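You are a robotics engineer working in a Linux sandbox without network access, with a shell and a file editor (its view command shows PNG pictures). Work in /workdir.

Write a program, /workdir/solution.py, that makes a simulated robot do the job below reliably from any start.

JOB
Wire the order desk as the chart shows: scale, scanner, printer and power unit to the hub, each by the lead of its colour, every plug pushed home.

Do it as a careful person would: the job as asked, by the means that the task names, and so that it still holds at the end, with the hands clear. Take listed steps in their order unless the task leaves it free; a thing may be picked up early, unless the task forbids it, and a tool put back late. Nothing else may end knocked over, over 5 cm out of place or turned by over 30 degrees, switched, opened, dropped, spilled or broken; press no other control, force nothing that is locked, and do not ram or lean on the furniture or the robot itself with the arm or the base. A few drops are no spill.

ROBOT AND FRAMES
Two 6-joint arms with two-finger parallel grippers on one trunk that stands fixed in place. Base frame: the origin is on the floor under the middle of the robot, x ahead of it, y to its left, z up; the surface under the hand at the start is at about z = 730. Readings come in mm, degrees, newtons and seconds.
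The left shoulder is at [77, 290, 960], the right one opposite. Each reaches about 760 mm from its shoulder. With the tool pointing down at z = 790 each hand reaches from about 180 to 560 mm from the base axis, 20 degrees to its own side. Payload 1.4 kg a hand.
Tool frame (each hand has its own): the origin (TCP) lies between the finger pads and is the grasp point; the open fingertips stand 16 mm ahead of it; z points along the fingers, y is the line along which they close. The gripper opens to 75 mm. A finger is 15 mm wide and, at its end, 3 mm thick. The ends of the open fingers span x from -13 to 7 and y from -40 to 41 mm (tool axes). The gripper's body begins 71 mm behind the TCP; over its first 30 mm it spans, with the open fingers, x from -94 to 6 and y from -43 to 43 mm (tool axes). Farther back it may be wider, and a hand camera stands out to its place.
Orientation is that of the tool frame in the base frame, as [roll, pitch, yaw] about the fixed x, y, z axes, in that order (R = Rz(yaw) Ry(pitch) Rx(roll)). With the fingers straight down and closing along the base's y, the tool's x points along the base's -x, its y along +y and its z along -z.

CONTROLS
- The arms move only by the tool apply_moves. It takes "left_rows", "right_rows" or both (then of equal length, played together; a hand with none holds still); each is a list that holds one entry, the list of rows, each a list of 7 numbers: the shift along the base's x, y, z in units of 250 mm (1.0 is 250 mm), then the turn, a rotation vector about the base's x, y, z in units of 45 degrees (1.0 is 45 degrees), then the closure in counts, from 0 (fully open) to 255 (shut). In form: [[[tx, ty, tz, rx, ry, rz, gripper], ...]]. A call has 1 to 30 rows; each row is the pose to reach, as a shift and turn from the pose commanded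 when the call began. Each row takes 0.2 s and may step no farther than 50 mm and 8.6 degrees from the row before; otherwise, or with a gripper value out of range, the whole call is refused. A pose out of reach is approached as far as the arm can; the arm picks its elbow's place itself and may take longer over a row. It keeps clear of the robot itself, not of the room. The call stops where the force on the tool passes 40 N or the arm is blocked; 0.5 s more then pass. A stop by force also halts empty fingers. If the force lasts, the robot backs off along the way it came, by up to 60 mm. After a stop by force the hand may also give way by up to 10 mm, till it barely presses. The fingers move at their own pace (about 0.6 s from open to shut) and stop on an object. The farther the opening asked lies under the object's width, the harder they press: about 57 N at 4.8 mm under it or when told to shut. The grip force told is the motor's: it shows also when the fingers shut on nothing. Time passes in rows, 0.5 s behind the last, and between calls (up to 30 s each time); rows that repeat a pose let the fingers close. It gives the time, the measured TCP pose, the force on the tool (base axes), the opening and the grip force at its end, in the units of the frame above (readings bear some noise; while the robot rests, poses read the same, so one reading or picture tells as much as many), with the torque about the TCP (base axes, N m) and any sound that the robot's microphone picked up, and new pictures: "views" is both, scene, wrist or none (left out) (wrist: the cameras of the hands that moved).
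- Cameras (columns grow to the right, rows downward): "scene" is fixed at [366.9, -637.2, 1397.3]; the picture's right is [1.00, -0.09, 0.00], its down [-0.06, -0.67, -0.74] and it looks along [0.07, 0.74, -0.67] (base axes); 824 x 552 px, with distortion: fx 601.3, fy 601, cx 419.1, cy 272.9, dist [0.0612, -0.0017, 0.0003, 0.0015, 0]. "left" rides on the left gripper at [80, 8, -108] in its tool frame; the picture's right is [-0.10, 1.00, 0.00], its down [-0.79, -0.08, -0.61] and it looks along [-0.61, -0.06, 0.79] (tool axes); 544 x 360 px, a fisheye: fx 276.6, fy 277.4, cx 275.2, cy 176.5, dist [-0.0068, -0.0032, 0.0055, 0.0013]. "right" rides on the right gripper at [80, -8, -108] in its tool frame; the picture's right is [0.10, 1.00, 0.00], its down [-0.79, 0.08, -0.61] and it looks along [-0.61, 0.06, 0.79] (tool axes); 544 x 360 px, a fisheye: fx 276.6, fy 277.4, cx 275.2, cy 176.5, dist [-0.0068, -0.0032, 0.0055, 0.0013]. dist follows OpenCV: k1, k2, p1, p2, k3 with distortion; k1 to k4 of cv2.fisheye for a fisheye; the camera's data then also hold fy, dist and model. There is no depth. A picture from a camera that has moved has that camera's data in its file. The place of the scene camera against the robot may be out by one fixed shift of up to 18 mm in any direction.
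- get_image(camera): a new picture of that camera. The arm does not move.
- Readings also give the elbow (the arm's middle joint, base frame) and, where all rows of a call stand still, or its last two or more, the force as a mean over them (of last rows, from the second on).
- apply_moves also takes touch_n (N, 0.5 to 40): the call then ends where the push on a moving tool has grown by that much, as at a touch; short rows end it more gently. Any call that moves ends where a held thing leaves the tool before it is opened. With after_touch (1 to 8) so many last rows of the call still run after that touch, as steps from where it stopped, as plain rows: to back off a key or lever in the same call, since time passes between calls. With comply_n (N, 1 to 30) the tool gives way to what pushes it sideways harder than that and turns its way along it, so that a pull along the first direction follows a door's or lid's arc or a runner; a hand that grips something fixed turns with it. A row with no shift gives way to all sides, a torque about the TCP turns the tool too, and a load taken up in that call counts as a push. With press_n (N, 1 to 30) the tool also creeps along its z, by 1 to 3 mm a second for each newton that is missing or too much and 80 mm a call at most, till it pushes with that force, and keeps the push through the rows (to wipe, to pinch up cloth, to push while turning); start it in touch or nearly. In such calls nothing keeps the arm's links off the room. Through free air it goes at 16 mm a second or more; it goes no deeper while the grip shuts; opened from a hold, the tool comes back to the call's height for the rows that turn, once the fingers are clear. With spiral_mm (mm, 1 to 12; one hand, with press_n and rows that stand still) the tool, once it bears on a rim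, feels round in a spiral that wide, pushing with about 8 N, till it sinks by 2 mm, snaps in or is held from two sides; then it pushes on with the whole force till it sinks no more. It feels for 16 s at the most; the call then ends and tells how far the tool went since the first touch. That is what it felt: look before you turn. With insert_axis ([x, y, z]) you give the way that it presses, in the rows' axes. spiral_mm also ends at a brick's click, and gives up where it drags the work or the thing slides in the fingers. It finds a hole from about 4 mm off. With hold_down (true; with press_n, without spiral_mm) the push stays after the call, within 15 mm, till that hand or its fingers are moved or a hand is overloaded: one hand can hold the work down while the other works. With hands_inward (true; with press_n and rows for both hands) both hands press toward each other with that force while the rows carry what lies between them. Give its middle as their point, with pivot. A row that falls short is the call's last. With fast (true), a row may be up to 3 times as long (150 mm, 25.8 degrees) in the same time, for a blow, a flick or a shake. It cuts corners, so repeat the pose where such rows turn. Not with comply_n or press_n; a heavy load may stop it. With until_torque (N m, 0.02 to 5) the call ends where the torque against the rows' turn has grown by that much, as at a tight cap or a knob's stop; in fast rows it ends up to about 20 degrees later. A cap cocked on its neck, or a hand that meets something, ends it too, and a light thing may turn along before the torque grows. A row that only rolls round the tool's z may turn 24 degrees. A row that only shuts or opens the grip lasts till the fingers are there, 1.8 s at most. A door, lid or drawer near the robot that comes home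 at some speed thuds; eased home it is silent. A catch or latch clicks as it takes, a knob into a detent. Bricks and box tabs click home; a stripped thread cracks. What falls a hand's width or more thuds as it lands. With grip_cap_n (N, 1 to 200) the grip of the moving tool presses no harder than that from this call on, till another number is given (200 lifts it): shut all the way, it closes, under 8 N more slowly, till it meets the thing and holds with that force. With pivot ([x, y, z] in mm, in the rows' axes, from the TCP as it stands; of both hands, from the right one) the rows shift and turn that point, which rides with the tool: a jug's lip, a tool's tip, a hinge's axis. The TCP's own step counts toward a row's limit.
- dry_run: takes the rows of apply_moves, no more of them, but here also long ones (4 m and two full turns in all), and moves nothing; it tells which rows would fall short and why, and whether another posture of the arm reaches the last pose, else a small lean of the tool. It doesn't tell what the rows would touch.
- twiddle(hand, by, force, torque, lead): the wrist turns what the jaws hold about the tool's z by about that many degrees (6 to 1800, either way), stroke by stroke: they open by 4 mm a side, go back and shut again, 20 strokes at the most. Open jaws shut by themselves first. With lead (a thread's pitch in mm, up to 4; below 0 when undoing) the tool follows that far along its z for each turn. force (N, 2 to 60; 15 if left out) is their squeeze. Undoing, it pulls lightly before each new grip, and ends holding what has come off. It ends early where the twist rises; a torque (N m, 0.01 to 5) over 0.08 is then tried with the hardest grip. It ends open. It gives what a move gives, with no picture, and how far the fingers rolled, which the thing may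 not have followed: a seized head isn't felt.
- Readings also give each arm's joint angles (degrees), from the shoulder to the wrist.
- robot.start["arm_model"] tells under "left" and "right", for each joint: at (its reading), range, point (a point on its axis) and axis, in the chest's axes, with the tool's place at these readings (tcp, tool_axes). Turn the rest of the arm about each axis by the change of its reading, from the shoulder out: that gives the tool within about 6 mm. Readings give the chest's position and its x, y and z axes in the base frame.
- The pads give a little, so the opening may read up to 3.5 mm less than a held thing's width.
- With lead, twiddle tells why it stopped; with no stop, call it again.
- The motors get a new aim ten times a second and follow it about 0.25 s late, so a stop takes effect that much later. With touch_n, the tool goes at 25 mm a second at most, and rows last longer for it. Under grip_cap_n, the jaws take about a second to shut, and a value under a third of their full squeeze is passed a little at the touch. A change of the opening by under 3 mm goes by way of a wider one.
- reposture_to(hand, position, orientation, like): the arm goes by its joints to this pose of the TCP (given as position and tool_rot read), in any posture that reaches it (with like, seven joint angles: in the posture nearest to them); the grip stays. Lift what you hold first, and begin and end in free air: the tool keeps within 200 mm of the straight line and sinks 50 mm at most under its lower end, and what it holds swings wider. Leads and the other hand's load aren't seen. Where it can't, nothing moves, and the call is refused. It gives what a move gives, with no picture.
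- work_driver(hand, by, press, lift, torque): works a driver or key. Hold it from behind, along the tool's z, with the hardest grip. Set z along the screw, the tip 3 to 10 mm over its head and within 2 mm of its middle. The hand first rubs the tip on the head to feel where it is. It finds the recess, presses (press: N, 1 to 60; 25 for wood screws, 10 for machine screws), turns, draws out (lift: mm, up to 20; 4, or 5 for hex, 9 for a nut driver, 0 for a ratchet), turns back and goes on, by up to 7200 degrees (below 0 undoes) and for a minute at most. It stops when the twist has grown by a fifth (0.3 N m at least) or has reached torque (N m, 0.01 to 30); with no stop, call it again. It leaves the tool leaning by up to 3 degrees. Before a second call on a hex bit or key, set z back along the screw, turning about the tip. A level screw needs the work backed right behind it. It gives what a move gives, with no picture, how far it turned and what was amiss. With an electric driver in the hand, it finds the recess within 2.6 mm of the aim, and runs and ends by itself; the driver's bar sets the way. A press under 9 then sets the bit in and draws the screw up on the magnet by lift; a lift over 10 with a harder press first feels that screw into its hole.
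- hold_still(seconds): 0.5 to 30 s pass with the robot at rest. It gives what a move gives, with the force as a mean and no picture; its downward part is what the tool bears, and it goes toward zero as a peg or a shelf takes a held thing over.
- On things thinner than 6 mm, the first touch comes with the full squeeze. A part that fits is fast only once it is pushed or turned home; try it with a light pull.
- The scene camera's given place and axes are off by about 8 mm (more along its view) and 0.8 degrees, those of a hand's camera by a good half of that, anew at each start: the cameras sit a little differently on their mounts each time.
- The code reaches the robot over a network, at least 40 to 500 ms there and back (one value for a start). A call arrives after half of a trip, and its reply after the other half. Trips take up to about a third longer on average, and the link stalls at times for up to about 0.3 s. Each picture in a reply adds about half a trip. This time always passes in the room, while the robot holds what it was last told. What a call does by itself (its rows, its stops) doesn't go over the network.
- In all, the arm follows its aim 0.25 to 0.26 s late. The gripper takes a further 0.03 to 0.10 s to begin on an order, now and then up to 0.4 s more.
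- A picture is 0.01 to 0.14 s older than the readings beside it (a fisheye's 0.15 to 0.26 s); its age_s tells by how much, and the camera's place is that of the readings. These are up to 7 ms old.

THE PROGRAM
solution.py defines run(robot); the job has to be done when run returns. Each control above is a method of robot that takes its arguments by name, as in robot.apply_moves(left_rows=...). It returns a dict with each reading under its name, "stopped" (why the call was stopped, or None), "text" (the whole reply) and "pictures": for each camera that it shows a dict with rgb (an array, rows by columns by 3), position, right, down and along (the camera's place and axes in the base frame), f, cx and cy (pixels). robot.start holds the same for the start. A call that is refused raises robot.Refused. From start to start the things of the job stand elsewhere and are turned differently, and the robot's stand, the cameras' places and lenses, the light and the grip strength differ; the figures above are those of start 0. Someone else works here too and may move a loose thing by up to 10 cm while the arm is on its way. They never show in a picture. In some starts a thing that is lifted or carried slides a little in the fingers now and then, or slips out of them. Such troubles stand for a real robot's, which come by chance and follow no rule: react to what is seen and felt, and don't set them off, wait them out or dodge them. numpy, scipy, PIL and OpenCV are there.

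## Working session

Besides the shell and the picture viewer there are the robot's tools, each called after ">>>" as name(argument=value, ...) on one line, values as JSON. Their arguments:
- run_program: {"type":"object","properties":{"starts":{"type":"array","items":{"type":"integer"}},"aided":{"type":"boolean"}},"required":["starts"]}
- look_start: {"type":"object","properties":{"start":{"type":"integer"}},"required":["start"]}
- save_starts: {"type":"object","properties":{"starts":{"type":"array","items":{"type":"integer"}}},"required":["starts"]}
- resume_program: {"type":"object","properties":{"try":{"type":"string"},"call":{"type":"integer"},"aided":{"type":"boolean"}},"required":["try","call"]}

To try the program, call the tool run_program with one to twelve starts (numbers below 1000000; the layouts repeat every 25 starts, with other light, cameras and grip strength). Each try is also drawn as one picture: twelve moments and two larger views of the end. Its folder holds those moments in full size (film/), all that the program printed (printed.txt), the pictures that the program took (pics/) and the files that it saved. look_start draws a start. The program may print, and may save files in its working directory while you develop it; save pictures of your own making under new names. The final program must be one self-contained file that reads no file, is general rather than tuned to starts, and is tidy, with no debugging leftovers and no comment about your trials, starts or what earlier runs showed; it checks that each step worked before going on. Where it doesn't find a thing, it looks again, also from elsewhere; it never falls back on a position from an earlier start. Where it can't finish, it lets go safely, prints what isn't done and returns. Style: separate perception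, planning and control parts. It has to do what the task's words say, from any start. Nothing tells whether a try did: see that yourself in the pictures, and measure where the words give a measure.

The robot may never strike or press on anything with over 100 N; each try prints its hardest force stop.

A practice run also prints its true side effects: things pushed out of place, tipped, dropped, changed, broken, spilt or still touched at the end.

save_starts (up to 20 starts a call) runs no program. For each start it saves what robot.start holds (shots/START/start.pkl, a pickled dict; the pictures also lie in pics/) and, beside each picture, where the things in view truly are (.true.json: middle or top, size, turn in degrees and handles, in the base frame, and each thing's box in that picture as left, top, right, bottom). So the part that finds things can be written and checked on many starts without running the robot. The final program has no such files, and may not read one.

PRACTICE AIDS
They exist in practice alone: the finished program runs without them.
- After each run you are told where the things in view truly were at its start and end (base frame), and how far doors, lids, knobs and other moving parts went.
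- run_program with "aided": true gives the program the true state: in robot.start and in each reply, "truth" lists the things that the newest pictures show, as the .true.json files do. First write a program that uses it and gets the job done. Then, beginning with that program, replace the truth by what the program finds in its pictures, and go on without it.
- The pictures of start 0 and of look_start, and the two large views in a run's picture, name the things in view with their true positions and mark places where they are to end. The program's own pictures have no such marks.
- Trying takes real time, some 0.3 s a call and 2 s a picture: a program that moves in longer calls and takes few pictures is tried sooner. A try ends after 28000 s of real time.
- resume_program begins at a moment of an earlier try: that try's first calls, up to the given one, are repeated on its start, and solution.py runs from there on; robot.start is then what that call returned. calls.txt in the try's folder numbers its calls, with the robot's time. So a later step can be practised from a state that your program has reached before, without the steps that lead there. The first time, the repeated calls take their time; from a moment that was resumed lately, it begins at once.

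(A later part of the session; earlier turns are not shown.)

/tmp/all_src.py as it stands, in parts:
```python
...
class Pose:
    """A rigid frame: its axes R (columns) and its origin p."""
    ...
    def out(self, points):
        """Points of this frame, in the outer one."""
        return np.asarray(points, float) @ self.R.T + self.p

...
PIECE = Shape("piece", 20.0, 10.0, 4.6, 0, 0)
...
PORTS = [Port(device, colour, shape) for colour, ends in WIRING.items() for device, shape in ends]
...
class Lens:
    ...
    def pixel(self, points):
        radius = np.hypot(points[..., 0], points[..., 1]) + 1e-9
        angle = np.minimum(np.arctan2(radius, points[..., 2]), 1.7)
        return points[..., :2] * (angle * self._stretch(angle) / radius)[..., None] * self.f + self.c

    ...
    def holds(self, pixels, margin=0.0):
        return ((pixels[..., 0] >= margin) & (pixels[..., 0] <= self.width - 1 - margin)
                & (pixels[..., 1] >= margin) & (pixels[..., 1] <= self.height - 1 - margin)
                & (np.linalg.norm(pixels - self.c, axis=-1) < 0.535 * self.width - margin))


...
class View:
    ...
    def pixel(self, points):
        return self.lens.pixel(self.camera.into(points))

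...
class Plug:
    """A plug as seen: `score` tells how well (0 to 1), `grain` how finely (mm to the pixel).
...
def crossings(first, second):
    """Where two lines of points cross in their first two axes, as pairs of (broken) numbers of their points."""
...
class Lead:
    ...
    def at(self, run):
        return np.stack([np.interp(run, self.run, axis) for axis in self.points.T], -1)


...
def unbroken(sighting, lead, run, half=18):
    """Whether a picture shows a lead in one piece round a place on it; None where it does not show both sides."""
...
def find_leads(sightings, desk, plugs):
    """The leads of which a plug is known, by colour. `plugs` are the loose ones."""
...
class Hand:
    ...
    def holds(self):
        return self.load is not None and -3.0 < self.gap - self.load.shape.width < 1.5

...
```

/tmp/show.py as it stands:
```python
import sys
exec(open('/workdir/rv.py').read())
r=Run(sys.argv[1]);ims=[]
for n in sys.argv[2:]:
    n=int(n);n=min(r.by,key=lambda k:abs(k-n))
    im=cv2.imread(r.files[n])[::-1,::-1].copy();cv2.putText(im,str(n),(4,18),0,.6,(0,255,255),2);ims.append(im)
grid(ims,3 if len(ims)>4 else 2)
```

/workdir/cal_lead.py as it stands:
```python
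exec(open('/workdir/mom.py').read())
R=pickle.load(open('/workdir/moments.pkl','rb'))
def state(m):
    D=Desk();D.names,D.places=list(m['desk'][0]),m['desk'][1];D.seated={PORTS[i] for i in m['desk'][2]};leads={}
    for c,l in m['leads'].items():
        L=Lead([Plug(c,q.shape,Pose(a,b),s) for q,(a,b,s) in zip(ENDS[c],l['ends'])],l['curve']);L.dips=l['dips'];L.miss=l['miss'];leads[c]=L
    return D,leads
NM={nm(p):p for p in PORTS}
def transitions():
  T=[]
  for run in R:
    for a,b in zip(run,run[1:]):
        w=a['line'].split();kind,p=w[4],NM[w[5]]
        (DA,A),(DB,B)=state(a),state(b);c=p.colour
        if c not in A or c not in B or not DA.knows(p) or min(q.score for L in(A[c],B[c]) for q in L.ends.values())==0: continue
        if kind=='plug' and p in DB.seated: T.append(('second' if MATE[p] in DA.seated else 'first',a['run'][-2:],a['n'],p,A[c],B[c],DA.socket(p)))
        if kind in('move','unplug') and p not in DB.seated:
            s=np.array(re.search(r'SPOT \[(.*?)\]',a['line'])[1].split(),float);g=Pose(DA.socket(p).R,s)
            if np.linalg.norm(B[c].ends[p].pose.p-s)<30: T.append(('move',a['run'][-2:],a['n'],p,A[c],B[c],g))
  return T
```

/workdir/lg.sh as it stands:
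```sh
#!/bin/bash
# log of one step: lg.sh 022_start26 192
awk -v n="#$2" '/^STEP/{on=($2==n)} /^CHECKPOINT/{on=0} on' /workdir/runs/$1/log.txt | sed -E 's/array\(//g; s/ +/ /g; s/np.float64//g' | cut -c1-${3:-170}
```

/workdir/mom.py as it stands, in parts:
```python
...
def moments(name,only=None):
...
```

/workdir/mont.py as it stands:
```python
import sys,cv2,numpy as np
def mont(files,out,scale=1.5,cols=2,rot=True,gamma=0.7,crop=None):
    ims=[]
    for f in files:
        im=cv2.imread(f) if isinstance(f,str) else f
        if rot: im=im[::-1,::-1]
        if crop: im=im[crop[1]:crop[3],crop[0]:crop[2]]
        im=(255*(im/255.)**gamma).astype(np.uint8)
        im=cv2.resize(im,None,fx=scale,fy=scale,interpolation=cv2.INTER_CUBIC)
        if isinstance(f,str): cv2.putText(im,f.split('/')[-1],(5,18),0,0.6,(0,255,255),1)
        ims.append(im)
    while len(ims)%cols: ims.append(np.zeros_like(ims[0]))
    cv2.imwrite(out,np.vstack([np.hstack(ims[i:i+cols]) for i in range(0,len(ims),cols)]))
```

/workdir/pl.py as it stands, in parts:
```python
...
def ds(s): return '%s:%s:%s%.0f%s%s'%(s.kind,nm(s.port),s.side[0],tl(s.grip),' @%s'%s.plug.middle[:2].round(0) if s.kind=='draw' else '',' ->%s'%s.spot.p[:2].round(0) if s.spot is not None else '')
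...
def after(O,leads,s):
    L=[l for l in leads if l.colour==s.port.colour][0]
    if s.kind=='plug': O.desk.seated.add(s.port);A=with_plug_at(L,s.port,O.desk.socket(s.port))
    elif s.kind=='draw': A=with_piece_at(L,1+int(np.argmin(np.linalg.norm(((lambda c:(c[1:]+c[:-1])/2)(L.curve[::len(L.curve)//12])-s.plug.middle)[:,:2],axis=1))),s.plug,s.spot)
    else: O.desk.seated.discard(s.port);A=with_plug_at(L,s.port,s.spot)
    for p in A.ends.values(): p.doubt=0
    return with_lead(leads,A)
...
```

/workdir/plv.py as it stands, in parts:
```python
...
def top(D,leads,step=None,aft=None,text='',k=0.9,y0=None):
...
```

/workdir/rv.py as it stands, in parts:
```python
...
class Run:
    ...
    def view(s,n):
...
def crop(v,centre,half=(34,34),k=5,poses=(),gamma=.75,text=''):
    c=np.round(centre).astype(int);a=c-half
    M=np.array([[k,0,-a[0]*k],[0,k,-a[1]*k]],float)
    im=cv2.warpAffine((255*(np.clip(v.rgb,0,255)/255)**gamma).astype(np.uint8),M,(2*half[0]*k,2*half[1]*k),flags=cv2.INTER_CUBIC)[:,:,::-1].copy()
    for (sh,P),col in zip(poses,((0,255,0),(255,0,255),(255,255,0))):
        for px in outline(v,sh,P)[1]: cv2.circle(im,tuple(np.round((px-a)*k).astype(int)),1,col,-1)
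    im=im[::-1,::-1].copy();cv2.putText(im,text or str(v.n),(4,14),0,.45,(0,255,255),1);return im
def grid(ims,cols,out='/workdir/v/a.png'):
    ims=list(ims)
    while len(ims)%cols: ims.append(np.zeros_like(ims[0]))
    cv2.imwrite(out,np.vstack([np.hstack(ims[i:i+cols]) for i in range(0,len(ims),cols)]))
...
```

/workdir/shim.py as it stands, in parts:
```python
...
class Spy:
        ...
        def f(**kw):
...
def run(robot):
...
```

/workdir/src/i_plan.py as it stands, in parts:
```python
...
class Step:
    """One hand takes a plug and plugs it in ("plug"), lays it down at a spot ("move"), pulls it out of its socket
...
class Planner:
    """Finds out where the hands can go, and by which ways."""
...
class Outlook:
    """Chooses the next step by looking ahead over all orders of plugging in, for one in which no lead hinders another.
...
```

```bash
cd /workdir; cat > dg.sh <<'EOF'
#!/bin/bash
# digest: dg.sh NNN [start...]
r=$1; shift
for s in ${@:-'*'}; do for d in /workdir/runs/${r}_start$s; do echo "== $d"; grep -E "^(STEP|SETBACK|CONTRARY|END)|leant|pop'\]|force on" $d/log.txt | sed -E 's/ real=[0-9]+//; s/cost //; s/\[ *([-0-9]+)\. +([-0-9]+)\. +[0-9]+\.\]/(\1,\2)/g; s/^STEP //; s/ +/ /g; s/SETBACK/   =>/' | cut -c1-120; done; done
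EOF
./dg.sh 026 70 73 58 50; for s in 70 58; do grep -E "^SEAT" runs/026_start$s/log.txt | cut -c1-250; done
```

```text
== /workdir/runs/026_start70
#17 t=25 plug r/hub left tilt 46 0.2 (407,-48) yaw -27 
#44 t=69 plug r/sca left tilt 50 0.1 (471,36) yaw 13 
   => the plug has slid in the fingers
#68 t=107 plug r/sca left tilt 50 2.2 (486,23) yaw -0 
   => the plug has slid in the fingers
#92 t=147 plug r/sca left tilt 50 2.9 (488,24) yaw 2 
#121 t=193 plug b/hub right tilt 42 0.2 (461,-244) yaw -23 sw2.2
#152 t=244 plug y/hub right tilt 42 0.1 (469,84) yaw 3 
#183 t=308 plug y/sca left tilt 50 1.0 (454,220) yaw 56 
#207 t=358 plug w/pow right tilt 42 1.5 (384,-80) yaw 55 sb2.7
#232 t=408 draw w/hub right tilt 5 10.9 (399,-181) yaw 57 SPOT (404,-263) cb2.1 sb2.5
#246 t=440 plug b/pri right tilt 42 1.7 (440,-463) yaw -71 
   => the plug sits badly in the fingers
#266 t=478 plug b/pri right tilt 46 1.9 (516,-267) yaw 50 sw0.6
   => the plug has slid in the fingers
#290 t=520 move b/pri right tilt 35 4.6 (479,-277) yaw 28 SPOT (492,-297) 
#309 t=551 draw b/pri right tilt 5 7.4 (369,-284) yaw 74 SPOT (372,-185) sw1.2
#323 t=582 move b/pri right tilt 35 6.5 (498,-293) yaw 1 SPOT (495,-337) 
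#342 t=614 plug b/pri right tilt 42 1.4 (487,-337) yaw -9 sw0.5
#374 t=672 plug w/hub right tilt 42 4.4 (422,-113) yaw 84 cb2.0 sb7.5
END t=749 {'snap': 8, 'pop': 0} []
== /workdir/runs/026_start73
#14 t=19 move b/hub left tilt 35 4.9 (405,-96) yaw -6 SPOT (365,111) 
#39 t=66 plug w/hub right tilt 42 0.3 (408,18) yaw -30 sr0.6
#69 t=110 plug w/pow right tilt 42 1.0 (365,-73) yaw -41 sr1.7
   => the plug has slid in the fingers
#94 t=148 plug w/pow right tilt 42 0.8 (415,-91) yaw -14 sr0.9
#124 t=190 plug r/hub left tilt 46 2.4 (410,71) yaw 56 
#153 t=233 move r/sca right tilt 35 8.8 (329,144) yaw 76 SPOT (406,155) sb2.5
#176 t=280 unplug r/hub left tilt 46 8.1 (468,123) yaw 0 SPOT (385,143) 
 #188 t=305 l 4 [395.7, 125.9, 750.6] F [-1.1, 1.3, 2.0] gap 15.9 ['heard: pop']
#201 t=324 plug b/pri right tilt 42 0.5 (362,-174) yaw -41 
#228 t=364 plug b/hub left tilt 42 0.2 (454,112) yaw 23 sr2.0
#259 t=413 plug y/sca left tilt 42 0.3 (413,398) yaw 2 
   => the plug does not go in
#322 t=524 plug y/hub left tilt 42 0.8 (419,212) yaw 48 
#353 t=576 plug y/sca left tilt 42 1.4 (404,306) yaw 25 
 #361 t=595 l 1 [402.8, 297.9, 746.7] F [0.4, 0.4, 1.1] gap 17.8 ['stopped in row 1 (left hand): the force on the tool p
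   => the fingers do not hold the plug
#367 t=603 plug y/sca left tilt 42 3.5 (405,305) yaw 26 
#409 t=670 plug r/hub right tilt 46 11.0 (322,95) yaw 98 cr6.0
   => the plug is not where it was seen
#435 t=721 move r/hub right tilt 35 14.3 (322,95) yaw 98 SPOT (425,143) cr6.0 cy0.6
   => the plug is not where it was seen
#459 t=772 plug r/hub right tilt 46 13.2 (322,95) yaw 98 cr6.0
   => the plug is not where it was seen
#485 t=826 move r/sca right tilt 35 18.0 (321,87) yaw 88 SPOT (426,175) GUESS cr5.7
   => the plug is not where it was seen
#508 t=874 plug r/hub right tilt 46 15.4 (322,95) yaw 99 cr6.0
   => the plug is not where it was seen
#534 t=926 move r/hub right tilt 35 17.7 (322,95) yaw 98 SPOT (425,143) cr6.0
   => the plug is not where it was seen
#558 t=978 plug r/hub right tilt 46 17.6 (322,95) yaw 98 cr6.0
   => the plug is not where it was seen
#584 t=1031 move r/hub right tilt 35 21.5 (322,95) yaw 98 SPOT (425,143) cr6.0
   => the plug is not where it was seen
END cut
== /workdir/runs/026_start58
#12 t=16 move b/hub right tilt 20 4.5 (321,-129) yaw 29 SPOT (388,28) 
#35 t=57 plug y/sca left tilt 42 0.5 (405,385) yaw 4 
#71 t=114 plug y/hub left tilt 42 0.4 (420,204) yaw 36 
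   => the plug does not go in
#136 t=226 plug y/hub left tilt 42 0.7 (439,109) yaw -2 
#166 t=273 plug r/hub left tilt 46 4.9 (389,79) yaw 29 cy4.7
   => the plug does not go in
#259 t=436 plug r/hub left tilt 46 1.3 (439,138) yaw 8 cy0.5
   => the plug has slid in the fingers
#282 t=468 plug r/hub left tilt 46 2.2 (441,159) yaw 11 cy0.7
   => the plug has slid in the fingers
#306 t=503 plug r/hub right tilt 46 3.2 (441,160) yaw 9 
#334 t=542 plug r/sca left tilt 50 0.3 (432,196) yaw 7 
#360 t=579 plug w/hub right tilt 42 0.0 (414,-14) yaw 9 
#386 t=611 plug w/pow right tilt 42 0.0 (432,-88) yaw -7 
#411 t=642 plug b/pri right tilt 42 0.5 (391,-246) yaw -39 
#435 t=675 plug b/hub left tilt 42 0.2 (378,29) yaw 24 
END t=739 {'snap': 8, 'pop': 0} []
== /workdir/runs/026_start50
shove
#27 t=50 move b/hub left tilt 35 4.0 (465,-108) yaw -8 SPOT (440,27) 
#53 t=102 plug w/pow right tilt 42 0.0 (479,-14) yaw -9 sb1.2
#81 t=152 plug w/hub right tilt 42 0.2 (493,53) yaw 23 sb1.5
#111 t=204 plug r/hub left tilt 46 0.1 (427,94) yaw -14 
   => the plug has slid in the fingers
#137 t=256 plug r/sca left tilt 50 0.0 (459,174) yaw 3 
   => the plug sits badly in the fingers
#159 t=295 plug r/hub left tilt 46 0.7 (469,118) yaw 7 
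#187 t=350 plug r/sca left tilt 50 2.2 (476,183) yaw 10 
   => the plug sits badly in the fingers
#209 t=393 plug r/sca left tilt 50 2.9 (489,171) yaw 0 
   => the plug does not go in
#327 t=638 plug r/sca left tilt 50 5.1 (488,178) yaw 6 
#357 t=698 plug y/hub left tilt 42 0.0 (487,240) yaw -3 
#391 t=764 plug y/sca left tilt 46 0.8 (481,360) yaw 49 
#419 t=820 plug b/pri right tilt 42 0.2 (427,-244) yaw -16 
#453 t=887 draw b/hub left tilt 5 6.2 (354,-37) yaw 33 SPOT (299,32) 
#467 t=919 plug b/hub right tilt 42 1.4 (366,83) yaw 63 
END t=1010 {'snap': 8, 'pop': 0} []
SEAT r/hub [-2.4 -0.   1.2] 0.96
SEAT r/sca [-2.1  0.2  1.1] 1.00
SEAT b/hub [-3.  -0.4  1.5] 0.88
SEAT y/hub [-3.5 -0.2  1.9] 0.92
SEAT y/sca [-0.5  0.3  0.2] 0.91
SEAT w/pow [ 1.1 -0.   0.3] 0.94
SEAT b/pri [-2.4 -0.1  0.9] 0.96
SEAT w/hub [ 1.  -0.   0.6] 0.83
SEATS r/sca [ 0.8 -0.   0.1] 0.96 | r/hub [ 0.3 -0.7  0.3] 0.96
SEATS 
SEATS w/hub [ 1.9 -0.2  0. ] 0.92 | b/hub [-0.9 -0.5 -0.3] 0.92
SEATS b/pri [ 0.6  0.  -0.2] 0.85
SEATS r/hub [-0.1 -0.9  0.7] 0.75 | y/sca [ 0.6 -0.  -0.3] 0.96
SEATS 
SEATS r/hub [-0.9 -0.2  1. ] 0.96 | y/hub [-0.1 -0.4  0.5] 0.90 | b/hub [-1.5 -1.8  0.4] 0.79
SEATS y/hub [ 0.3 -0.   0.2] 0.96 | b/hub [-1.7 -1.5  0.3] 0.73
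SEATS 
SEATS w/hub [1.5 0.2 0.1] 0.96 | w/pow [0.4 0.5 0.2] 0.96 | b/hub [-0.9  0.  -0.2] 0.98
SEAT y/sca [ 2.  -0.3 -0.3] 0.98
SEAT y/hub [-3.2  0.   1.1] 0.92
SEAT r/hub [-2.6 -0.4  1.2] 0.95
SEAT r/sca [-1.  -0.2  0.6] 1.00
SEAT w/hub [1.4 0.  0.3] 0.96
SEAT w/pow [0.9 0.1 0.5] 0.87
SEAT b/pri [ 0.8 -0.1  0.1] 0.94
SEAT b/hub [-2.7 -0.1  0.8] 0.98
SEATS r/sca [ 0.6 -0.3  0. ] 0.94 | r/hub [ 0.1 -0.7  0.4] 0.98 | y/sca [ 0.6  0.5 -0.3] 0.92
SEATS 
SEATS w/hub [ 1.  -0.1  0.1] 0.90 | b/hub [-0.9 -0.3  0.1] 1.00
SEATS b/pri [ 0.7 -0.1 -0.1] 0.92
SEATS y/sca [ 0.4  0.2 -0.4] 0.98
SEATS 
SEATS r/hub [-0.  -0.3  0.2] 0.95 | y/hub [-2.2  1.  -0.1] 0.92
SEATS y/hub [-1.5  0.9 -0.1] 0.94
SEATS 
SEATS w/hub [1.5 0.3 0.1] 1.00 | b/hub [-0.6 -0.1  0.1] 1.00 | b/pri [ 0.9 -0.7 -0.3] 0.76
```

```bash
cd /workdir && cat > mv.py <<'EOF'
"""draw logged moments: python mv.py 026_start73 [n ...]"""
import sys
_b=sys.argv[1:];sys.argv=sys.argv[:1]
exec(open('/workdir/plv.py').read())
def logged(run):
    return pickle.load(open('/workdir/runs/%s/moments.pkl'%run,'rb'))
def step_of(m):
    k,p,side,g,P,spot,skew=m['step'];p=PORTS[p]
    return Step(k,p,Plug(p.colour,PIECE if k=='draw' else p.shape,Pose(*P)),side,Pose(*g),0,skew,spot and Pose(*spot))
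if _b:
    ims=[]
    for m in logged(_b[0]):
        if _b[1:] and str(m['n']) not in _b[1:]: continue
        D,A=state(m);leads=tuple(A.values());s=step_of(m);O=Outlook(Planner(D,LK),[])
        B=after(O,leads,s) if s.kind!='press' else leads
        ims.append(top(D,leads,s,[l for l in B if l.colour==s.port.colour][0],'%d '%m['n']+ds(s),k=0.62))
    grid(ims[:18],3)
EOF
python mv.py 026_start70 121 152 207 232 246 266 290 309 323 342 374; cp v/a.png v/b.png; python mv.py 026_start73 14 39 69 124 153 176 201 228 259 322 409 485
```

```text
(no output)
```

View /workdir/v/b.png

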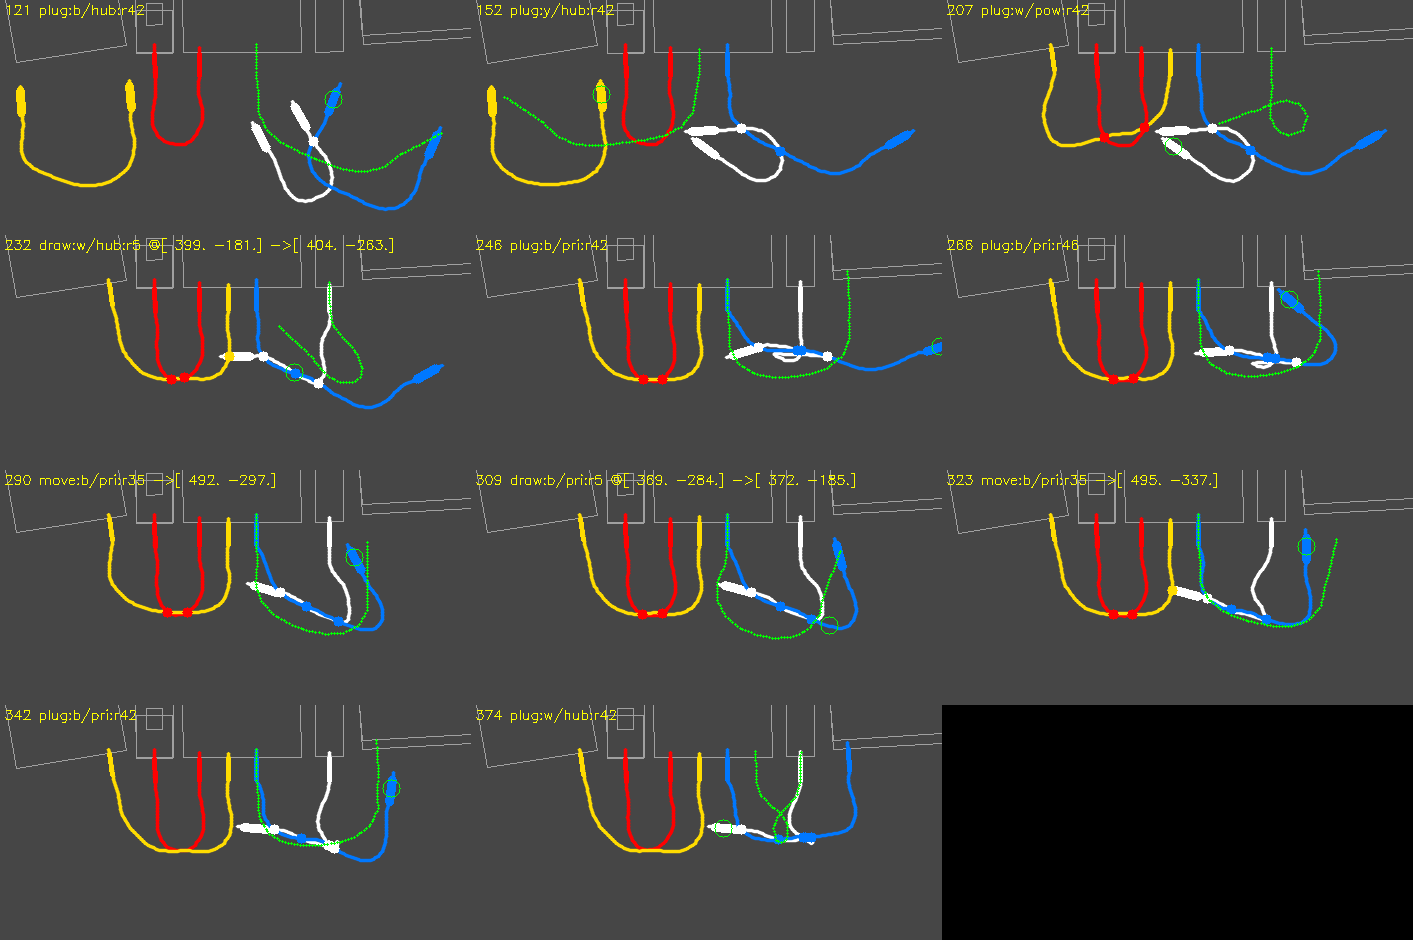

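View /workdir/v/a.png

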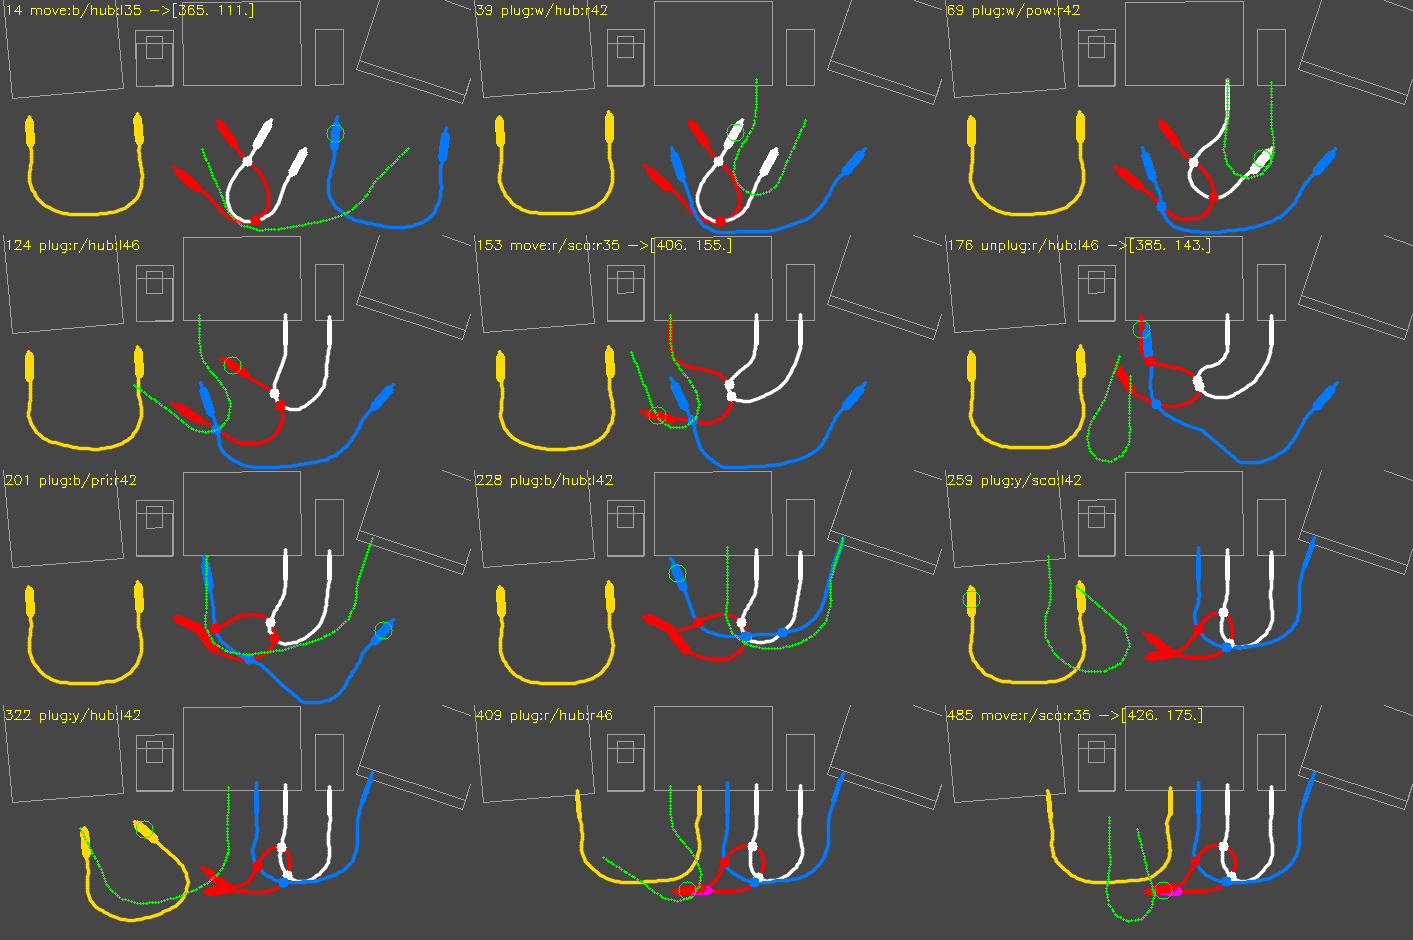

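```bash
cd /workdir && cat > /tmp/d1.py <<'EOF'
exec(open('/workdir/cal_lead.py').read())
M=[(run[0]['run'],run[0]) for run in R]+[(f.split('/')[-2],pickle.load(open(f,'rb'))[0]) for f in glob.glob('/workdir/runs/02[56]*/moments.pkl')]
for name,m in sorted(M,key=lambda e:int(e[0].split('start')[1])%25):
    D,A=state(m);out=[]
    for a,b in itertools.combinations(A.values(),2):
        d=sorted((round(r),round(c,2)) for col,r,c in a.dips if col==b.colour)
        if d: out.append('%s under %s %s'%(a.colour[0],b.colour[0],[(int(r),float(c)) for r,c in d]))
    if out: print('L%d'%(int(name.split('start')[1])%25),name,*out)
EOF
python /tmp/d1.py
```

```text
L1 022_start26 r under w [(114, 0.0), (169, 0.0), (170, 0.0), (178, 0.0), (192, 0.0)]
L1 026_start51 r under w [(113, 0.0), (187, 0.0), (195, 0.0), (201, 0.0), (202, 0.0), (223, 0.0), (230, 0.0)]
L3 022_start28 r under y [(88, 0.0)]
L3 023_start53 r under y [(87, 0.0)]
L3 026_start78 r under y [(89, 0.0)]
L9 022_start34 r under y [(177, 1.0)]
L10 024_start35 r under w [(204, 1.0), (274, 1.0)]
L11 022_start36 w under b [(167, 1.0)]
L17 023_start42 r under y [(161, 1.0)] w under b [(190, 1.0)]
L17 026_start67 r under y [(161, 1.0)] w under b [(189, 1.0)]
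L18 024_start43 w under b [(211, 1.0)]
L20 024_start45 w under b [(210, 1.0), (297, 0.0)]
L20 025_start20 w under b [(207, 0.5), (290, 0.0)]
L20 026_start70 w under b [(206, 0.5), (291, 0.0)]
L23 024_start48 r under w [(181, 0.5), (285, 1.0)]
L23 026_start73 r under w [(167, 0.0), (284, 1.0)]
```

```bash
cd /workdir && cat > /tmp/d2.py <<'EOF'
exec(open('/workdir/mom.py').read())
import sys
ims=[]
for name in sys.argv[1:]:
    m=next(moments(name));S=m['sightings'];A=find_leads(S,m['desk'],m['plugs'])
    for a,b in itertools.combinations(A.values(),2):
        for runs in crossings(a.points,b.points)*5:
            for s in S:
                seen=crossings(s.view.pixel(a.points),s.view.pixel(b.points))*5
                for mine,theirs in seen[np.abs(seen-runs).max(1)<30]:
                    px=s.view.pixel(a.at(mine))
                    if not s.view.lens.holds(px,0): continue
                    w=unbroken(s,a,mine),unbroken(s,b,theirs)
                    ims.append(crop(s.view,px,half=(28,28),k=4,text='%s %s%d %s %s %s'%(name[-2:],a.colour[0],runs[0],b.colour[0],*w)))
grid(ims,6)
EOF
python /tmp/d2.py 024_start45 025_start20 026_start70 024_start48 026_start73
```

```text
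(no output)
```

View /workdir/v/a.png

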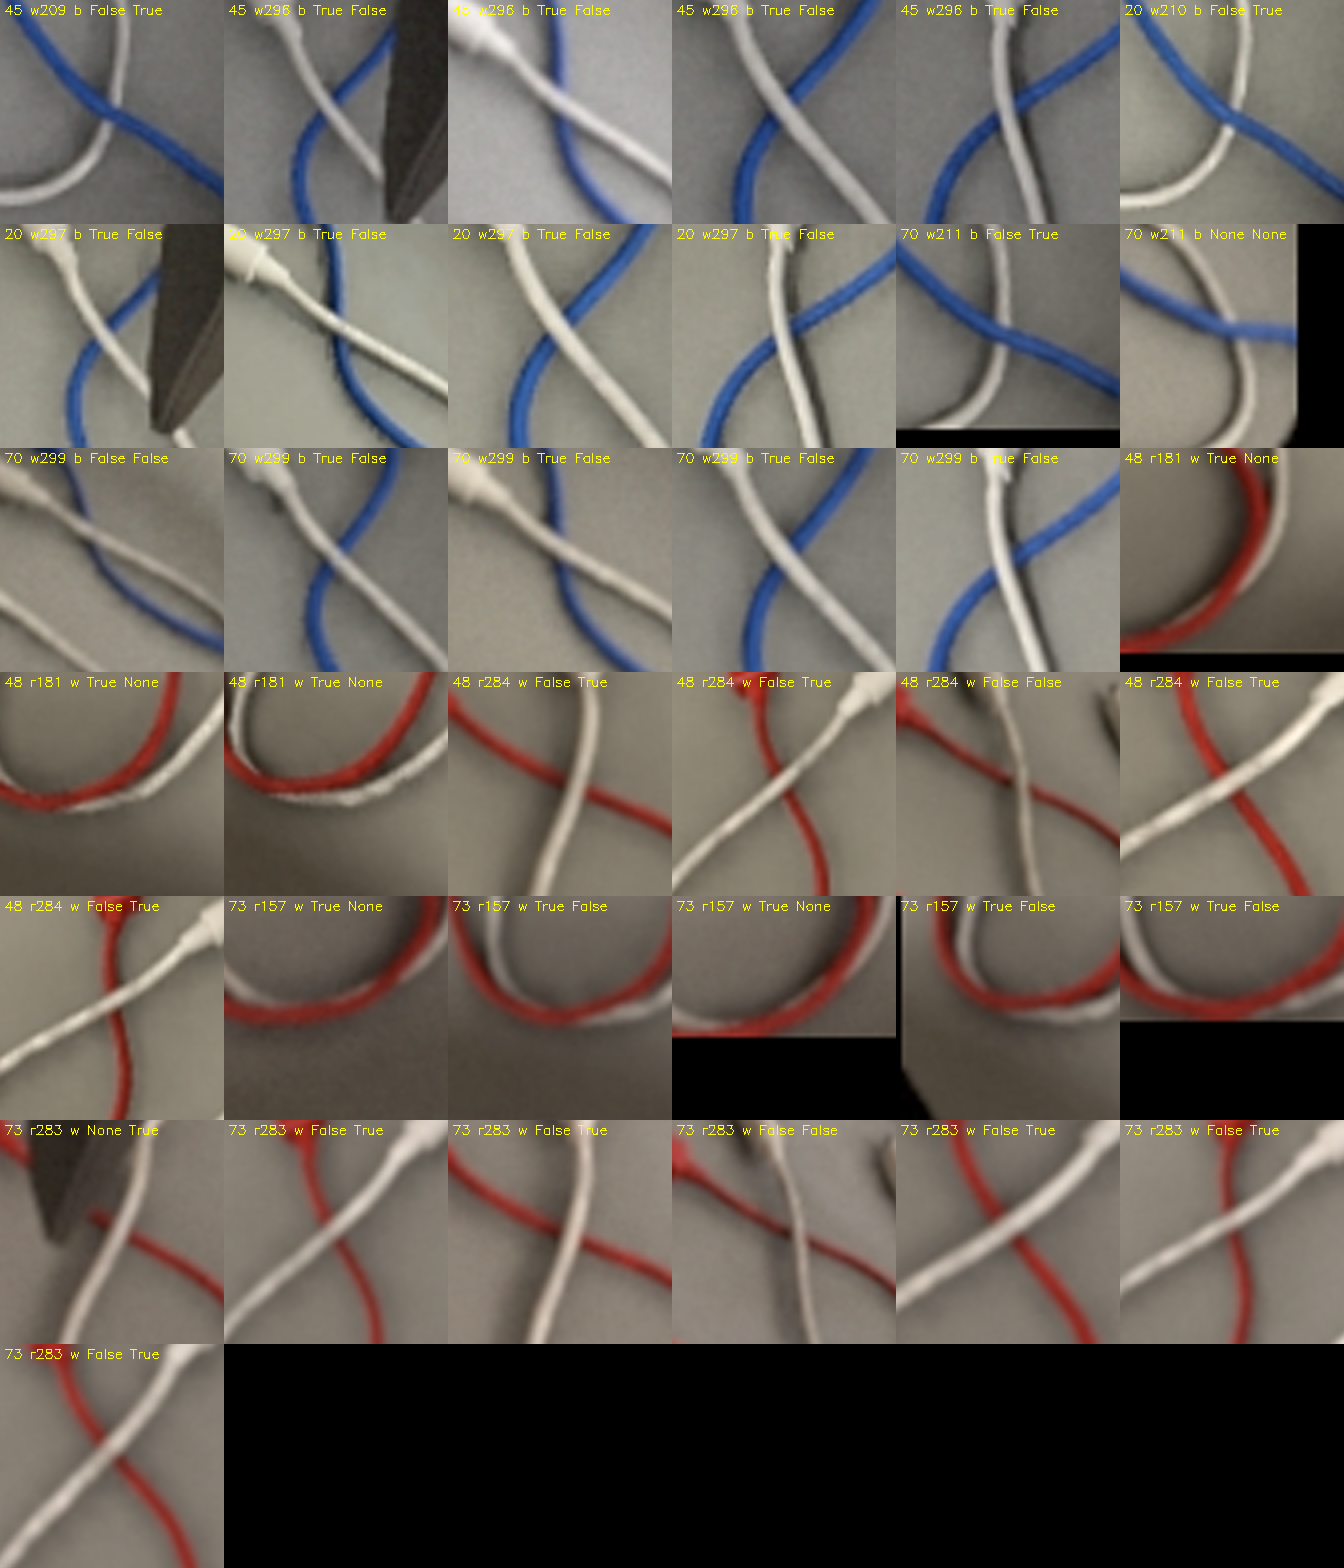

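```bash
cd /workdir && cat > /tmp/d3.py <<'EOF'
exec(open('/workdir/rv.py').read())
r=Run('026_start58');last=None
for l in r.looks:
    for t in l['truth']:
        if t['name']=='yellow plug' and t['centre'][2]>765 and abs(t['centre'][1]-73)<10 and t['centre'][0]>455:
            k=(t['centre'],t['yaw'],t.get('tilt'))
            if k!=last: print(l['n'],k)
            last=k
EOF
python /tmp/d3.py; ./lg.sh 026_start58 71 | grep -vE "^ #" | cut -c1-150; ./lg.sh 026_start58 166 | grep -vE "^ #" | cut -c1-150
```

```text
113 ([457.0, 74.0, 767.0], -89.0, 102)
161 ([470.0, 73.0, 769.0], -90.0, 93)
176 ([470.0, 73.0, 769.0], -91.0, 92)
179 ([470.0, 74.0, 772.0], -94.0, 85)
181 ([470.0, 75.0, 771.0], -96.0, 88)
206 ([470.0, 75.0, 770.0], -96.0, 90)
236 ([470.0, 75.0, 770.0], -97.0, 90)
250 ([470.0, 75.0, 771.0], -97.0, 88)
256 ([469.0, 76.0, 772.0], -99.0, 84)
262 ([468.0, 75.0, 771.0], -96.0, 87)
265 ([468.0, 74.0, 770.0], -94.0, 90)
268 ([468.0, 74.0, 770.0], -94.0, 91)
271 ([468.0, 73.0, 770.0], -91.0, 91)
292 ([468.0, 73.0, 769.0], -91.0, 91)
295 ([468.0, 73.0, 770.0], -91.0, 91)
303 ([468.0, 72.0, 769.0], -89.0, 91)
315 ([468.0, 72.0, 769.0], -90.0, 91)
318 ([468.0, 72.0, 770.0], -90.0, 91)
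328 ([468.0, 75.0, 769.0], -96.0, 92)
STEP #71 t=114 real=275 plug y/hub left tilt 42 cost 0.4 [420. 204. 735.] yaw 36 
 look #73 l {'hub': 24, 'scanner': 10, 'scale': 12} [ 0.57 0.37 -1.33 -2.1 0.43 2.25]
 sight (0.89, [-0.3 , 0.52, 0.23]), 'yaw 36.8 pitch -0.5 roll -0.2')
 look #76 l {'hub': 21, 'scanner': 5, 'scale': 20} [ 0.64 0.62 -1.48 -2.68 -0.96 2.59]
 closer (0.98, [-0.09, 0.04, 0. ]))
 down [-0.97 -0.18 1.99] pitch -0.3
 look #80 l {'hub': 20, 'scanner': 6, 'scale': 20} [ 0.63 0.56 -1.5 -2.23 -1.32 2.89]
 taken gap 15.6 share 0.92 vs plan [-2.9 -0.1 -1.6] [ 0.4 1.2 -0.4] vs guess [ 0.8 -0.1 1.1] [ 0.4 0.6 -0.4]
 look #84 l {'hub': 31, 'scanner': 13, 'power': 9, 'printer': 8, 'scale': 11} [ 1.02 -0.11 -1.25 -1.91 2.76 1.93]
 load gap 15.8 tight 0.78 [ 0.1 -0.1 1. ] [ 0.2 -0.2 -0.3] moved 0.9 loose 0.57 [-2.5 -0.1 0.7] [ 0. -7.7 -0.1]
 look #86 l {'hub': 27, 'scanner': 13, 'power': 9, 'printer': 9, 'scale': 7} [ 1.01 -0.2 -1.63 -3.46 0.4 1.84]
 load gap 15.8 tight 0.78 [0.1 0. 1.1] [ 0.3 -0. -0.1] moved 1.1 loose 0.49 [-3. -0. 0.8] [ 0. -7.4 0.2]
 before [-11.23 -1.03 -0.17] room 6.5
 touch [0. 0.] [-1.42 1.28 -4.48] promise 0.01
 touch [0. 0.] [-1.21 1.44 -0.38] promise 0.46
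 try [-1.08 1.39 0.29]
 touch [-0.2 0.2] [-1.13 0.28 0.17] promise 0.88
 try [0.32 0.1 0.59]
 touch [-0.6 -0.6] [-3.36 1.17 -4.86] promise 0.02
 touch [-0.6 -0.6] [-1.17 -1.58 1.52] promise 0.46
 try [-0.35 -0.85 1.64]
 look #97 l {'hub': 28, 'scanner': 13, 'power': 9, 'printer': 7, 'scale': 8} [ 1.07 -0.07 -1.31 -1.79 2.86 1.59]
 load gap 15.6 tight 0.55 [0. 0.1 0.5] [-0.3 -0.2 0.3] moved 0.4 loose 0.61 [-2. -0. -0.4] [ 0.1 -7.1 0.1]
 before [-8.11 3.21 -0.34] room 6.5
 touch [-0.6 -0.8] [ 0.25 -1.41 -2.37] promise 0.27
 try [ 0.42 -1.15 -1.2 ]
 touch [-0.6 -0.6] [ 0.05 -1.71 -1.07] promise 0.49
 try [ 0.32 -1.55 -0.4 ]
 touch [ 0. -1.] [ 0.15 -1.27 -1.17] promise 0.50
 try [ 0.41 -0.7 -0.9 ]
 touch [0.2 1.2] [0.51 0.79 0.53] promise 0.72
 try [ 2.13 2.56 -0.25]
 home [4.89 2.68 0.98] False
 rock [ 5.32 2.4 -1.12] False
 relaxed [ 5.32 2.4 -1.12]
 touch [ 0.2 -1.4] [ 0.65 0.59 -2.06] promise 0.85
 try [ 0.69 0.85 -1.9 ]
 look #113 l {'hub': 28, 'scanner': 13, 'power': 9, 'printer': 8, 'scale': 6} [ 1.07 -0.15 -1.42 -1.87 2.95 1.39]
 load gap 15.6 tight 0.69 [0. 0.1 0.3] [ 0.1 -1.2 0.1] moved 0.3 loose 0.78 [-1.9 -0.2 0.1] [-0. -8.2 -0.2]
 before [-6.34 1.65 1.07] room 6.1
 touch [-0.2 1.4] [ 0.38 -0.74 -0.85] promise 0.61
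 try [ 0.04 -0.48 -0.88]
 touch [0. 1.6] [ 0.36 -0.75 -0.01] promise 0.55
 try [ 0.54 -0.53 0.52]
 touch [0.2 1.8] [ 0.11 -0.29 1.5 ] promise 0.89
 try [ 0.51 -0.09 3.06]
 touch [1. 2.] [0.16 0.56 1.39] promise 0.82
 try [0.41 0.82 1.57]
 touch [ 0.8 -1.4] [ 0.08 0.81 -1.55] promise 1.00
 try [ 0.31 0.81 -0.94]
SETBACK the plug does not go in
 look #127 l {'hub': 25, 'scanner': 13, 'power': 9, 'printer': 7, 'scale': 13} [ 0.99 -0.08 -1.57 -2.5 1.91 2.04]
STEP #166 t=273 real=643 plug r/hub left tilt 46 cost 4.9 [389. 79. 735.] yaw 29 cy4.7
 look #169 l {'hub': 30, 'scanner': 6, 'power': 9, 'scale': 9} [ 0.91 0.55 -1.39 -2.19 1.88 1.78]
 sight (0.84, [1.05, 0.66, 0.06]), 'yaw 29.8 pitch -0.2 roll 0.3')
 look #172 l {'hub': 27, 'scanner': 4, 'power': 8, 'scale': 9} [ 0.81 0.47 -1.53 -3. 0.13 1.79]
 closer (1.0, [-0.43, 0.31, 0. ]))
 down [-0.01 -1.17 1.75] pitch 0.0
 look #176 l {'hub': 26, 'scanner': 6, 'power': 8, 'scale': 10} [ 0.84 0.4 -1.39 -2.38 0.8 1.93]
 taken gap 15.6 share 0.90 vs plan [-1.5 0.4 -1.6] [0. 0.3 1.8] vs guess [-0.1 0.4 0.6] [ 0. -0.2 1.8]
 look #179 l {'hub': 27, 'scanner': 8, 'power': 9, 'printer': 4, 'scale': 14} [ 0.97 -0.27 -1.69 -2.23 0.74 2.42]
 load gap 15.6 tight 0.78 [-0.1 -0.2 -2.3] [0.1 4.7 0.1] moved 0.2 loose 0.88 [-2.4 0.2 -1.8] [0.2 4. 0.6]
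 look #181 l {'hub': 28, 'scanner': 11, 'power': 9, 'printer': 2, 'scale': 12} [ 1.15 -0.13 -1.6 -2.96 0.65 1.81]
 load gap 15.6 tight 0.59 [-0. 0.2 -0.3] [-0.2 1.9 0.5] moved 0.6 loose 0.55 [-9.7 0.3 -1.4] [-0.2 -2.4 -0.4]
 before [-13.21 2.6 -2.18] room 8.4
 touch [0. 0.] [-3.05 -2.01 -3. ] promise 0.03
 touch [0. 0.] [-3.77 -0.74 -1.37] promise 0.50
 try [ 1.99 -5.02 4.58]
 home [ 2.67 -3.93 4.99] False
 rock [ 2.53 -4.46 4.03] False
 relaxed [-0.07 -0.09 -2.87]
 touch [0.2 0.2] [-0.07 -1.69 -0.27] promise 0.29
 try [ 2.28 -4.17 1.54]
 home [ 2.52 -3.57 3.13] False
 rock [ 2.33 -3.51 3.23] False
 relaxed [ 0.47 -2.65 -1.95]
 touch [0.2 0.4] [-1.12 -0.44 0.31] promise 0.81
 try [ 2.16 -3.08 3.27]
 home [ 2.47 -2.52 4.69] False
 relaxed [ 0.15 -1.83 -2.81]
 touch [0.8 0. ] [ 0.06 -0.37 0.45] promise 0.57
 try [ 2.28 -2.42 2.94]
 home [ 2.43 -1.87 4.09] False
 relaxed [-0.23 -1.23 -2.85]
 look #206 l {'hub': 29, 'scanner': 11, 'power': 9, 'printer': 2, 'scale': 11} [ 1.11 -0.21 -1.35 -1.74 2.54 1.85]
 load gap 15.6 tight 0.96 [-0. -0. 0.1] [-0.2 -0.9 0.3] moved 0.3 loose 0.96 [-0.6 0.1 0.1] [-0.3 -0.6 0.2]
 before [-8. 1.91 1.52] room 4.4
 touch [ 1. -0.4] [ 1.82 -0.75 -3.68] promise 0.07
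 try [ 3.8 -2.33 -1.42]
 home [-4.21 -0.46 -8.21] False
 relaxed [-4.21 -0.46 -8.21]
 touch [ 1. -0.4] [ 4.27 -1.92 -1.38] promise 0.09
 try [ 3.98 -2.36 -0.68]
 home [ 4.54 -1.48 0.87] False
 rock [ 4.47 -1.68 1.22] False
 relaxed [ 4.37 -2.11 -1.68]
 touch [ 1. -0.4] [ 4.33 -1.23 0.2 ] promise 0.13
 try [ 4.38 -1.77 -0.68]
 home [ 4.52 -1.48 0.72] False
 rock [ 4.45 -1.63 1.07] False
 relaxed [ 4.31 -2.39 -1.05]
 touch [ 1. -0.4] [ 4.27 -0.31 -0.58] promise 0.41
 try [ 4.44 -0.73 -0.91]
 home [ 4.62 -0.28 0.62] False
 rock [ 4.53 -0.12 0.81] False
 relaxed [ 4.29 -1.43 -1.21]
 touch [1.2 0. ] [ 4.51 -0.07 -0.76] promise 0.40
 try [ 4.3 -0.61 -1.02]
 home [ 4.74 -0.17 0.87] False
 rock [ 4.55 -0.27 0.87] False
 relaxed [ 4.22 -1.02 -1.64]
 look #236 l {'hub': 29, 'scanner': 9, 'power': 9, 'printer': 2, 'scale': 10} [ 1.2 -0.14 -1.43 -2.73 1.49 1.1 ]
 load gap 15.6 tight 1.00 [-0. 0.2 0. ] [ 0. -0.4 0.2] moved 0.2 loose 1.00 [-2. 0.4 0.3] [ 0. -0.4 0.2]
 before [-4.14 -0.42 4.29] room 5.3
 touch [1.2 0.6] [ 2.8 -1.58 -4.72] promise 0.02
 try [ 2.88 -2.73 -5.94]
 touch [1.2 0.6] [ 2.25 -1.19 -2.1 ] promise 0.08
 try [ 2.96 -2.23 -1.81]
 touch [1.2 0.6] [ 1.94 0.2 -0.41] promise 0.41
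 try [ 2.84 -1.7 -0.77]
 touch [1. 1.2] [ 1.01 0.55 -0.56] promise 0.42
 try [ 2.78 -1.91 0.34]
 touch [0.8 1.4] [1.55 0.41 0.36] promise 0.51
 try [ 2.84 -2.25 0.53]
SETBACK the plug does not go in
 look #250 l {'hub': 31, 'scanner': 12, 'power': 9, 'scale': 14} [ 1.04 -0.18 -1.51 -2.48 0.58 2.33]
```

```bash
cd /workdir && python mv.py 026_start58 35 71 136 166 259 334; cp v/a.png v/b.png; python /tmp/show.py 026_start58 169 176 179 181 206 262
```

```text
(no output)
```

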